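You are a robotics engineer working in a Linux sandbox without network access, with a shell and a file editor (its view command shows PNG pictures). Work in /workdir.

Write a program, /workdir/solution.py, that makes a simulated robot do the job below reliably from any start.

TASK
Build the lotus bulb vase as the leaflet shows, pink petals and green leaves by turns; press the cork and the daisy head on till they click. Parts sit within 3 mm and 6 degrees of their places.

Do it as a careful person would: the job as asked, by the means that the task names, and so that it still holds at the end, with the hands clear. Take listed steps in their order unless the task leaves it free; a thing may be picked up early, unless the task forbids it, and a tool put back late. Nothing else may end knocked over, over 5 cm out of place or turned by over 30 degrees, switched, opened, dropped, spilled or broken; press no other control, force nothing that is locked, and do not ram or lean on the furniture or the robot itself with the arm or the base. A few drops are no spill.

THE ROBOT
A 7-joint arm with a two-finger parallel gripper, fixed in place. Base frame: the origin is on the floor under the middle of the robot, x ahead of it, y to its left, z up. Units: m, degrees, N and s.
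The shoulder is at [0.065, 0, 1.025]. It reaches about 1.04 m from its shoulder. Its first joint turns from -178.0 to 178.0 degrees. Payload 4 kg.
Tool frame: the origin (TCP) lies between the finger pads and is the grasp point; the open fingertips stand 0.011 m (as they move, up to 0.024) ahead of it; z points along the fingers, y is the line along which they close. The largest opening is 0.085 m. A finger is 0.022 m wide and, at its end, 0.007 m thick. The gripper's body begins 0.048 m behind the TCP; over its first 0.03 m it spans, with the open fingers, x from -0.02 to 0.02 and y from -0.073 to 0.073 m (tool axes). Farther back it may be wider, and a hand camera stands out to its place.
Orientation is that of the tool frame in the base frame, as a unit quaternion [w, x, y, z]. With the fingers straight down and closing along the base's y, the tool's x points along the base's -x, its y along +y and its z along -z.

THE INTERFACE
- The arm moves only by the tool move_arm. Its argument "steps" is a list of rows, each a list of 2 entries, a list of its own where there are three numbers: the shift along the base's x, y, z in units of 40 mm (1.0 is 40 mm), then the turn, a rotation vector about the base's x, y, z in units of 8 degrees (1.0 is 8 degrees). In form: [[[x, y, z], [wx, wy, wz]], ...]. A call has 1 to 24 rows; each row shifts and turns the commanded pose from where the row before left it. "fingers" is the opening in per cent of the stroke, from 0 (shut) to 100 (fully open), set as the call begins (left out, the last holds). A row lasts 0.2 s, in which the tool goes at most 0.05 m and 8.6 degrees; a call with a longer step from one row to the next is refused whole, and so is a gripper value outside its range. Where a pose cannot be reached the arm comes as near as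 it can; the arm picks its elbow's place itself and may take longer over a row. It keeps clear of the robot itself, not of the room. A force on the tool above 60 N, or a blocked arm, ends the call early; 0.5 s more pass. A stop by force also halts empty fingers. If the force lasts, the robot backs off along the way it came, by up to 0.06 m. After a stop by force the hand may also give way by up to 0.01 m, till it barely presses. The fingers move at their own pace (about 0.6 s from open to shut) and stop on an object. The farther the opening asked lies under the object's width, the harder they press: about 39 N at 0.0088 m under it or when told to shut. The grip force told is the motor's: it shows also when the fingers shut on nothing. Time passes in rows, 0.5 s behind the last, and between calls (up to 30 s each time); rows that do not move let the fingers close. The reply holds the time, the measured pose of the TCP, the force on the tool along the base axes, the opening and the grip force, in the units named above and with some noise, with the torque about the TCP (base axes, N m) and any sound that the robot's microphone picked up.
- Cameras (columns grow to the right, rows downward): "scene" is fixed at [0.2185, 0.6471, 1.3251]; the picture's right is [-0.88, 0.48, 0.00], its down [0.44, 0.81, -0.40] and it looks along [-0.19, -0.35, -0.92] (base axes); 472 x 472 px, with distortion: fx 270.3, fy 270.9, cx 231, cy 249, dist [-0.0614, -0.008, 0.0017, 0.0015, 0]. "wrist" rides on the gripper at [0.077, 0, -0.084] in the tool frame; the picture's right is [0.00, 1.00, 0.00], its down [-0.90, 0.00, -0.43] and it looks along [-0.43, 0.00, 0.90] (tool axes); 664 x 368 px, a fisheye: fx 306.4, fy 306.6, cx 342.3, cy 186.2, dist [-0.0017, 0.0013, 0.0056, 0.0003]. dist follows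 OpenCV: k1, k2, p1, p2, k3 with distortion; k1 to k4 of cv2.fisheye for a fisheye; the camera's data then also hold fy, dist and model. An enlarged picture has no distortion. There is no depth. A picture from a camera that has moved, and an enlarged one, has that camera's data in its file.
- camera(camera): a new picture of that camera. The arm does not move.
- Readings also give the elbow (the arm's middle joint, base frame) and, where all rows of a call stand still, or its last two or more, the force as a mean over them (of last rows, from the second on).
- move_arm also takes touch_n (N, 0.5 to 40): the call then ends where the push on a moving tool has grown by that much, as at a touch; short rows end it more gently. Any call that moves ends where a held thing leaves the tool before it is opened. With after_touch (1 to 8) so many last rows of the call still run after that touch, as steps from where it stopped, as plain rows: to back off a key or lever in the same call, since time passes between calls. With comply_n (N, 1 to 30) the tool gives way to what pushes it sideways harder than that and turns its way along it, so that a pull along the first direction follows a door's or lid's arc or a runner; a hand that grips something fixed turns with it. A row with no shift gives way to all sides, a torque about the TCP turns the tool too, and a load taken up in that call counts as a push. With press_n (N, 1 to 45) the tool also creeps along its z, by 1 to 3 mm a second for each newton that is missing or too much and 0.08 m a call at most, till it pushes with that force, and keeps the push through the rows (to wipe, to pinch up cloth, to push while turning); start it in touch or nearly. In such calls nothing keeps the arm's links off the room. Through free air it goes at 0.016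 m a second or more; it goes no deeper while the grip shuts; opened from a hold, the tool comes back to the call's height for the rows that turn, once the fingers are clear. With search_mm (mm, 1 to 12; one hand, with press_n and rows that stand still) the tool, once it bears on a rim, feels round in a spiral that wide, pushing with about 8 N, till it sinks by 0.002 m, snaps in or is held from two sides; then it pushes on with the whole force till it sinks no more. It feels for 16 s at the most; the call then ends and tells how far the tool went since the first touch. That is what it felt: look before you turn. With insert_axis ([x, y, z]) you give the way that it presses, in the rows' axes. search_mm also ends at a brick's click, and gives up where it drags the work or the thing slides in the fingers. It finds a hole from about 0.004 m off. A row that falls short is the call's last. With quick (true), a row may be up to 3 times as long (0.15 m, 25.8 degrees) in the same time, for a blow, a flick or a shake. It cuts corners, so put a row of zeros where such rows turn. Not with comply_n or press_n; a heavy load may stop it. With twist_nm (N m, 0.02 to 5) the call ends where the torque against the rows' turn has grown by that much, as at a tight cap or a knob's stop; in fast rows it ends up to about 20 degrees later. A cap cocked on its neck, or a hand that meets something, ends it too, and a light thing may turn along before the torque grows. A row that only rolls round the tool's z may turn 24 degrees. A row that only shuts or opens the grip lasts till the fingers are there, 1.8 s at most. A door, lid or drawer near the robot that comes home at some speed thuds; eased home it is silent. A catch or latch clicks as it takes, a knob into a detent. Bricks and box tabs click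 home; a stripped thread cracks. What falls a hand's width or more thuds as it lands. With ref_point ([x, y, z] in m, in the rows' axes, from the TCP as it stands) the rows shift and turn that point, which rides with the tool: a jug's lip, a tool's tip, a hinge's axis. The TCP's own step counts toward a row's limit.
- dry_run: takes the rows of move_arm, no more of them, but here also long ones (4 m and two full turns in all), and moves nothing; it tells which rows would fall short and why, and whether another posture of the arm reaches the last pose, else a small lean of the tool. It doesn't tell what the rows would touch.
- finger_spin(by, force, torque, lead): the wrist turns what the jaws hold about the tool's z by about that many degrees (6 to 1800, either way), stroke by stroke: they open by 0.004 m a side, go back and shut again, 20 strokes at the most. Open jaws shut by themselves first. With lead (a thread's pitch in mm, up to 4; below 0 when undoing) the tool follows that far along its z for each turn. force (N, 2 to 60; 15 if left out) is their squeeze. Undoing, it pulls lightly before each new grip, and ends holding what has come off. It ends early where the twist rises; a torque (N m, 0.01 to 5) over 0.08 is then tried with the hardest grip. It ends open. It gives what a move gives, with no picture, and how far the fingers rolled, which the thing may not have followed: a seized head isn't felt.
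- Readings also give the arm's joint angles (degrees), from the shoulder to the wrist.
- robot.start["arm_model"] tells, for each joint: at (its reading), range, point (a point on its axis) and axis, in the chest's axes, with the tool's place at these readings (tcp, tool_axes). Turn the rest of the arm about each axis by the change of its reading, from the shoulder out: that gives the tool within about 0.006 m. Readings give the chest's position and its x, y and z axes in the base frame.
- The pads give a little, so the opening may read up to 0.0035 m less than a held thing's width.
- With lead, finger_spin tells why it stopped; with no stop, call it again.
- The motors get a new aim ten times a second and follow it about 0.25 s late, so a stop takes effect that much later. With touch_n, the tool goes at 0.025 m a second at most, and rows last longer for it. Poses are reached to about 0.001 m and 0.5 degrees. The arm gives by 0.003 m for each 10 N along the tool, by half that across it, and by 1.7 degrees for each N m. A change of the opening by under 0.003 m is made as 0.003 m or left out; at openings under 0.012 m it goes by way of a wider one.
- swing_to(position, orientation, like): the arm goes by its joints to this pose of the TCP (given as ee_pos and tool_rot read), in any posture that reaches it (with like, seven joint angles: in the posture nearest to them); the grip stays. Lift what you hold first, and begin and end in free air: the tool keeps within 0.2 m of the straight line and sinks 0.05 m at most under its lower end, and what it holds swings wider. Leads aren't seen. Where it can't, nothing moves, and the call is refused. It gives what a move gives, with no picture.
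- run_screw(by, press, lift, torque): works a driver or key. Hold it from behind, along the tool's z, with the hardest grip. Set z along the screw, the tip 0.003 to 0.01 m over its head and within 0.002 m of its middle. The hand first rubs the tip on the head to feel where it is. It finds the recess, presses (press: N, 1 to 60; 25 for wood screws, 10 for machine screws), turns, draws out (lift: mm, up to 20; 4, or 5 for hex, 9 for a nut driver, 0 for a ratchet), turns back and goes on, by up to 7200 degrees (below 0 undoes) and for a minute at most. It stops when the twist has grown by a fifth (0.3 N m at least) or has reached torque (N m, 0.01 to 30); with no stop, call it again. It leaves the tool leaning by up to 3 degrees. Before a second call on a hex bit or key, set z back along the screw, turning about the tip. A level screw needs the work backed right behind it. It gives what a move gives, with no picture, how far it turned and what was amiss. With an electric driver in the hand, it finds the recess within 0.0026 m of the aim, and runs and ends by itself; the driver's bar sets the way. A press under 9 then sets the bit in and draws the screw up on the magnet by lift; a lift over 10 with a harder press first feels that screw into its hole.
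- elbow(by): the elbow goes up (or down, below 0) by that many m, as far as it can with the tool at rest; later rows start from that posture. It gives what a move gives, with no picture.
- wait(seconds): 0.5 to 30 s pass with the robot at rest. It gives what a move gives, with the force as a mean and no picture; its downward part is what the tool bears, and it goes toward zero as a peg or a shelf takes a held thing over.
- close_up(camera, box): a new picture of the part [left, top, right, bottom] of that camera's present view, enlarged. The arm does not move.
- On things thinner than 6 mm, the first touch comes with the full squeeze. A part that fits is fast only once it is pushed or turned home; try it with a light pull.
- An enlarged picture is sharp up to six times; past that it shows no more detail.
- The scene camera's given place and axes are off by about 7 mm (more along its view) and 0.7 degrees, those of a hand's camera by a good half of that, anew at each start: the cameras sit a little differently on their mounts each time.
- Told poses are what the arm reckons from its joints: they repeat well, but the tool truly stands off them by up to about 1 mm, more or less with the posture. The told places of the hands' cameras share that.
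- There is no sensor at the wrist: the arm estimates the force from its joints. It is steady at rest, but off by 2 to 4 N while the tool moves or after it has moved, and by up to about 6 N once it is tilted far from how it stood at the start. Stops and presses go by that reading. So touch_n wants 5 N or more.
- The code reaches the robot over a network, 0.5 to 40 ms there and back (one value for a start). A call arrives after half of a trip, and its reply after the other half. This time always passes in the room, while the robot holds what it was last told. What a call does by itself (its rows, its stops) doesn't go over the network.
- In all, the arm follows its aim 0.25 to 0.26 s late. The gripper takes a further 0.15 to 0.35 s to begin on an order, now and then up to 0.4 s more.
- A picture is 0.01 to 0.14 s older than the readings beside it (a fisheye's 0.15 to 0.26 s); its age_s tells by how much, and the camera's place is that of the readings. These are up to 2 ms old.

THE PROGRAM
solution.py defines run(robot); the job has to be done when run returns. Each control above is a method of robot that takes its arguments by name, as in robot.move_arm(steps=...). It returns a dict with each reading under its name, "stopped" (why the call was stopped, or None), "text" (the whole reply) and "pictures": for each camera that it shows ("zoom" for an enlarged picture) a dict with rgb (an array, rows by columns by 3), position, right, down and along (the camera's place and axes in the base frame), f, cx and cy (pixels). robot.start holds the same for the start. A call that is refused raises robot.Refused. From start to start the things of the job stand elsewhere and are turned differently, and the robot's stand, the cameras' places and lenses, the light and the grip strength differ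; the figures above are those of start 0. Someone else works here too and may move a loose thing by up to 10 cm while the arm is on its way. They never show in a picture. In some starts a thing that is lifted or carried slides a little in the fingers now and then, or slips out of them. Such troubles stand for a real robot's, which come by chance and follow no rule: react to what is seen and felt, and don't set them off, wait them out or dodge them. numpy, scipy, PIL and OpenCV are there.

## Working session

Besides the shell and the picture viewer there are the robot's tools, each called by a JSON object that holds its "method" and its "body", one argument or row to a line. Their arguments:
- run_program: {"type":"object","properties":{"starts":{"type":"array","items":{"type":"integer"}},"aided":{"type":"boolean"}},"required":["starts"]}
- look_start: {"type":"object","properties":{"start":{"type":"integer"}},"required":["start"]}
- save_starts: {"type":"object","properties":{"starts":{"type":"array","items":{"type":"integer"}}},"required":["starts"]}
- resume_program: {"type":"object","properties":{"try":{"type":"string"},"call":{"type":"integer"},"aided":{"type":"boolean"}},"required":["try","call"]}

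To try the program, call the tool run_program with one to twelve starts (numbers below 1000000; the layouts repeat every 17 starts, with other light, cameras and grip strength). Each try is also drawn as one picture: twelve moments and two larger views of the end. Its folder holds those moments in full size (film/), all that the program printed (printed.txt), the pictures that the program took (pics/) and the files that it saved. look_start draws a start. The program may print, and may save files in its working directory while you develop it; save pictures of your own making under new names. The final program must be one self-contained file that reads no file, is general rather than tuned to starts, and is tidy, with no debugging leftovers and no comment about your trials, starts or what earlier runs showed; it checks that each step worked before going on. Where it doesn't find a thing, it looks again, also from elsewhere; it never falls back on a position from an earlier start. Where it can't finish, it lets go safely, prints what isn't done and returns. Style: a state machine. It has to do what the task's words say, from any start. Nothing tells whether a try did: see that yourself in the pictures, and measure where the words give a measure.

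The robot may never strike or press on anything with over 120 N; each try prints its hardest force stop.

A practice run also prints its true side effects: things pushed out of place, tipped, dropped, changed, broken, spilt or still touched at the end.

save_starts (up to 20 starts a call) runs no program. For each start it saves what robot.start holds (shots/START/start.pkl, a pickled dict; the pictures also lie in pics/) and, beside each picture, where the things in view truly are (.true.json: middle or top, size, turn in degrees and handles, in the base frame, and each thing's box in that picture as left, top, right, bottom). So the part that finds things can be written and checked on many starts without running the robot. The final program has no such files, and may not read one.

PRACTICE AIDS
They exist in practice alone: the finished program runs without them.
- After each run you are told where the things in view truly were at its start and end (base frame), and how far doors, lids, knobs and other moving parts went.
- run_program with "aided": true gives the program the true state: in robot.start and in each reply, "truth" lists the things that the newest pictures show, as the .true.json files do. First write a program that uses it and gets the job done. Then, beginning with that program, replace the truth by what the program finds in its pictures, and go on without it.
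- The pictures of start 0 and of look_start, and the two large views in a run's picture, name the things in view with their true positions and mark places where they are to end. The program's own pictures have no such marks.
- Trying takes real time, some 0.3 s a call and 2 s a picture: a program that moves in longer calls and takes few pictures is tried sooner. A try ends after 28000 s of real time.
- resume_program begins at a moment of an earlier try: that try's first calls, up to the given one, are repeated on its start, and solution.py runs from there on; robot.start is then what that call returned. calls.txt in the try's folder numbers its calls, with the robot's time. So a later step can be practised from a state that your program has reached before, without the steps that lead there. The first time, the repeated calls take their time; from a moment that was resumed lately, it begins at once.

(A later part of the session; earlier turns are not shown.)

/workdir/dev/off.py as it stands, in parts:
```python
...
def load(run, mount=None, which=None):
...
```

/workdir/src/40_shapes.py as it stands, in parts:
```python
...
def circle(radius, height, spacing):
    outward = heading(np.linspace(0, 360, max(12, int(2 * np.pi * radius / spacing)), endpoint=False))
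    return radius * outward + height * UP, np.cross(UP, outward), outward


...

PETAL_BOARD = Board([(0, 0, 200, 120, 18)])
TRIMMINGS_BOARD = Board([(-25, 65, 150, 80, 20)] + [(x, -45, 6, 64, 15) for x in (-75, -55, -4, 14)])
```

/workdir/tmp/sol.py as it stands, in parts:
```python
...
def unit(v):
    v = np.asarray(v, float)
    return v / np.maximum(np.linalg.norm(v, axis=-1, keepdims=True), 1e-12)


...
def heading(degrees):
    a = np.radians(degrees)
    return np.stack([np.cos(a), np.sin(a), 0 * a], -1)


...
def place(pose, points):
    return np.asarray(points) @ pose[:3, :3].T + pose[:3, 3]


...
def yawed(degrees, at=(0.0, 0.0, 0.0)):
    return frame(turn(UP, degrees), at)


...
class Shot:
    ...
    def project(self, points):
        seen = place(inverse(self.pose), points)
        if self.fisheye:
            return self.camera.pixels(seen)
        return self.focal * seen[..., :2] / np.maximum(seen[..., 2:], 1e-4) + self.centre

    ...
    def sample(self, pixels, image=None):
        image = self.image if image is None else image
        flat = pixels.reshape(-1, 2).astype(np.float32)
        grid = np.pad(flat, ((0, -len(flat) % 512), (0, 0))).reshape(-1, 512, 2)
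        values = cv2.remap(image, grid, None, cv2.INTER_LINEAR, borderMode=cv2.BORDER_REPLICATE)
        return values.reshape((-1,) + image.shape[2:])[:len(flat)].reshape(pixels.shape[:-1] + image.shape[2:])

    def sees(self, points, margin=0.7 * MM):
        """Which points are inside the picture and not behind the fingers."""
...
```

View /workdir/tmp/m.png

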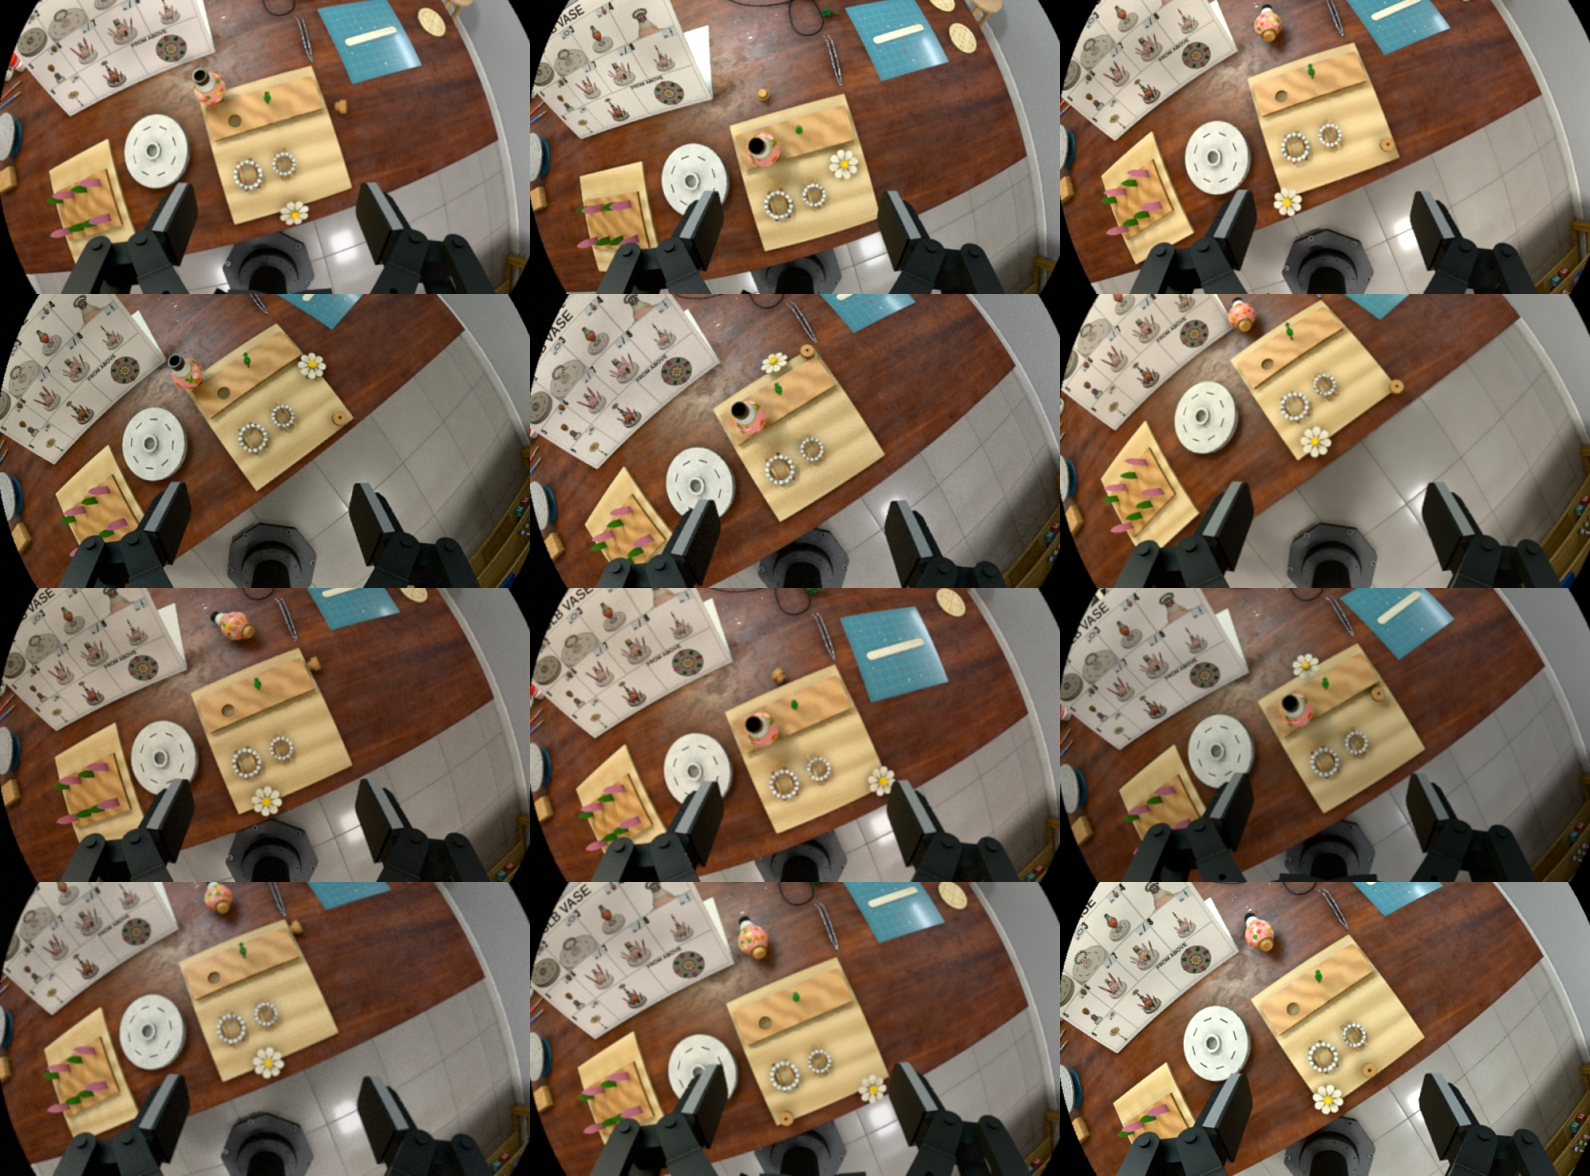

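View /workdir/tmp/n.png

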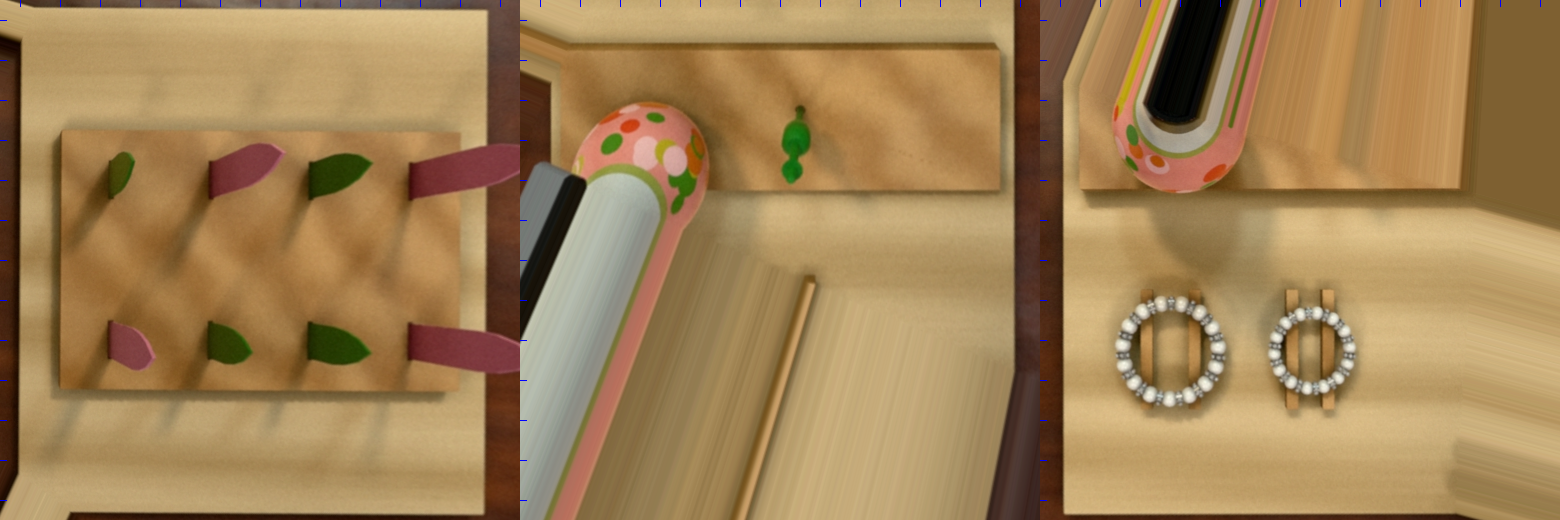

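```bash
cd /workdir; python3 - <<'E'
s=open('src/40_shapes.py').read()
s=s.replace("(0, 0, 200, 120, 18)","(0, 0, 200, 130, 18)").replace("[(-25, 65, 150, 80, 20)] + [(x, -45, 6, 64, 15) for x in (-75, -55, -4, 14)]","[(0, 70, 220, 70, 20)] + [(x, -45, 6, 60, 15) for x in (-76.7, -53.3, -4.2, 14.2)]")
open('src/40_shapes.py','w').write(s)
E
cat > t.py <<'E'
from dev.off import *
import matplotlib; matplotlib.use('Agg')
E
python3 t.py 2>&1 | tail -1; cat > t.py <<'E'
from dev.off import *
runs=sorted(glob.glob('runs/016_*'))+['runs/015_start22']
rng=np.random.default_rng(0); C={}
for r in runs:
    T,D,M,sh=pickle.load(open(r+'/truth.pkl','rb')); S=load(r,M)
    W=[np.median(S[n].sample(S[n].project(place(D,.035*heading(np.arange(0,360,10))))),0) for n in (1,4,5,6)]; w=np.mean(W[1:],0)
    print(r[-2:],np.round(W[0]),np.round(W[1]),np.round(W[2]))
    def add(k,X,ns=range(9,15)):
        for n in ns:
            s=S[n]; ok=s.sees(X)
            if ok.any(): c=s.sample(s.project(X[ok])); C.setdefault(k,[]).append(np.log((c+6)/(w+6)))
    ball=lambda r,n=30: unit(rng.normal(size=(n,3)))*r*rng.random((n,1))**.3
    B=[t for t in T if 'trimm' in t['name']][0]; B=yawed(B['yaw'],B['centre'][:2]+[.76])
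    add('board',place(B,np.c_[rng.uniform(-.1,.03,40),rng.uniform(-.005,.02,40),np.full(40,.008)]))
    add('board',place(B,np.c_[rng.uniform(.03,.1,20),rng.uniform(-.07,-.04,20),np.full(20,.008)]))
    add('block',place(B,np.c_[rng.uniform(.04,.1,40),rng.uniform(.045,.09,40),np.full(40,.02)]))
    add('table',place(B,np.c_[rng.uniform(-.1,.2,40),rng.uniform(.15,.2,40),np.full(40,0)]))
    for t in T:
        c=np.array(t['centre']); n=t['name']
        if n=='cork': add(n,c+[0,0,.003]+ball(.008))
        if 'bulb' in n and t['tilt']>0: add('bulb',c+[0,0,.004]+ball(.012))
        if 'daisy' in n: add('boss',c+[0,0,.005]+ball(.004)); add('dpetal',c+.021*heading(rng.uniform(0,360,20))) if t['tilt']==0 else 0
        if 'stem' in n: add('stem',c+[0,0,.003]+ball(.004))
        if 'stick' in n: add(n[-5:],c+np.outer(rng.uniform(-.004,.004,8),heading(t['yaw'])),(9,10))
        if 'large' in n: add('ring',c+.0235*heading(rng.uniform(0,360,30)))
    L=[t for t in T if 'leaflet' in t['name']]
    if L: L=yawed(L[0]['yaw'],L[0]['centre'][:2]+[.76]); u=rng.uniform(.03,.3,50); add('paper',place(L,np.c_[rng.uniform(-.2,.2,50),-.096*(1-u),.265*u]),(1,2,3))
im=np.full((900,1500,3),255,np.uint8); cols=[(0,180,220),(0,110,200),(30,30,110),(200,0,200),(0,200,0),(150,150,150),(255,150,150),(0,0,0),(0,90,0),(0,220,220),(255,0,0),(0,0,255),(200,200,0)]
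for (k,v),col in zip(C.items(),cols):
    v=np.concatenate(v); a=v[:,0]-v[:,1]; b=v[:,1]-v[:,2]; l=v[:,1]
    print(k.ljust(7),len(v),'rg',np.percentile(a,[5,25,50,75,95]),'gb',np.percentile(b,[5,25,50,75,95]),'g',np.percentile(l,[5,50,95]))
    for x,y in list(zip(a,b))[::max(1,len(a)//700)]: cv2.circle(im,(int(900+x*600),int(750-y*330)),2,col,-1)
    cv2.putText(im,k,(10,20+22*list(C).index(k)),0,.7,col,2)
cv2.imwrite('tmp/m.png',cv2.resize(im,None,fx=.7,fy=.7,interpolation=cv2.INTER_AREA))
E
python3 t.py
```

```text
ModuleNotFoundError: No module named 'matplotlib'
17 [220. 219. 203.] [202. 201. 185.] [207. 206. 190.]
18 [244. 246. 230.] [199. 200. 186.] [209. 211. 196.]
19 [238. 235. 216.] [237. 235. 217.] [191. 190. 175.]
20 [223. 226. 209.] [181. 184. 169.] [190. 194. 179.]
23 [220. 220. 205.] [193. 194. 180.] [201. 202. 188.]
24 [228. 227. 205.] [212. 211. 189.] [216. 215. 192.]
25 [224. 218. 199.] [188. 183. 166.] [209. 203. 184.]
27 [234. 229. 210.] [200. 196. 179.] [216. 211. 193.]
28 [217. 218. 201.] [187. 188. 173.] [185. 186. 171.]
30 [204. 204. 192.] [187. 187. 176.] [192. 192. 181.]
31 [201. 200. 183.] [186. 185. 169.] [169. 168. 153.]
33 [250. 254. 241.] [216. 222. 207.] [215. 221. 207.]
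22 [235. 227. 205.] [219. 211. 190.] [203. 196. 176.]
board   2287 rg [0.11 0.12 0.14 0.15 0.19] gb [0.23 0.26 0.28 0.32 0.39] g [-0.5  -0.18 -0.02]
block   1357 rg [0.21 0.23 0.24 0.26 0.29] gb [0.31 0.36 0.39 0.43 0.48] g [-0.47 -0.3  -0.15]
table   899 rg [0.14 0.38 0.49 0.55 0.62] gb [0.06 0.23 0.38 0.52 0.77] g [-1.66 -1.1  -0.53]
petal   832 rg [0.43 0.53 0.62 0.73 0.81] gb [-0.17 -0.14 -0.1  -0.05  0.03] g [-1.27 -0.95 -0.48]
 leaf   832 rg [-0.68 -0.42 -0.29 -0.18 -0.01] gb [1.4  1.72 1.92 2.04 2.18] g [-1.19 -0.91 -0.65]
ring    879 rg [-0.03 -0.01 -0.    0.01  0.03] gb [-0.03 -0.02 -0.01  0.01  0.04] g [-0.54 -0.14  0.16]
stem    900 rg [-1.58 -1.42 -1.28 -1.16 -0.93] gb [1.11 1.37 1.52 1.69 1.94] g [-0.8  -0.58 -0.43]
cork    678 rg [0.25 0.27 0.29 0.3  0.37] gb [0.44 0.48 0.51 0.56 0.88] g [-1.23 -0.48 -0.29]
boss    748 rg [0.16 0.18 0.18 0.19 0.19] gb [1.45 1.78 2.04 2.2  2.45] g [-0.22 -0.1  -0.  ]
dpetal  417 rg [0.02 0.03 0.04 0.05 0.13] gb [0.05 0.07 0.08 0.1  0.23] g [-0.61 -0.01  0.12]
bulb    360 rg [-0.08  0.14  0.34  0.4   0.79] gb [-0.05  0.01  0.04  0.39  1.25] g [-0.66 -0.17  0.12]
paper   1050 rg [0.04 0.04 0.05 0.05 0.18] gb [-0.02 -0.02  0.    0.02  0.16] g [-0.85 -0.07  0.08]
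```

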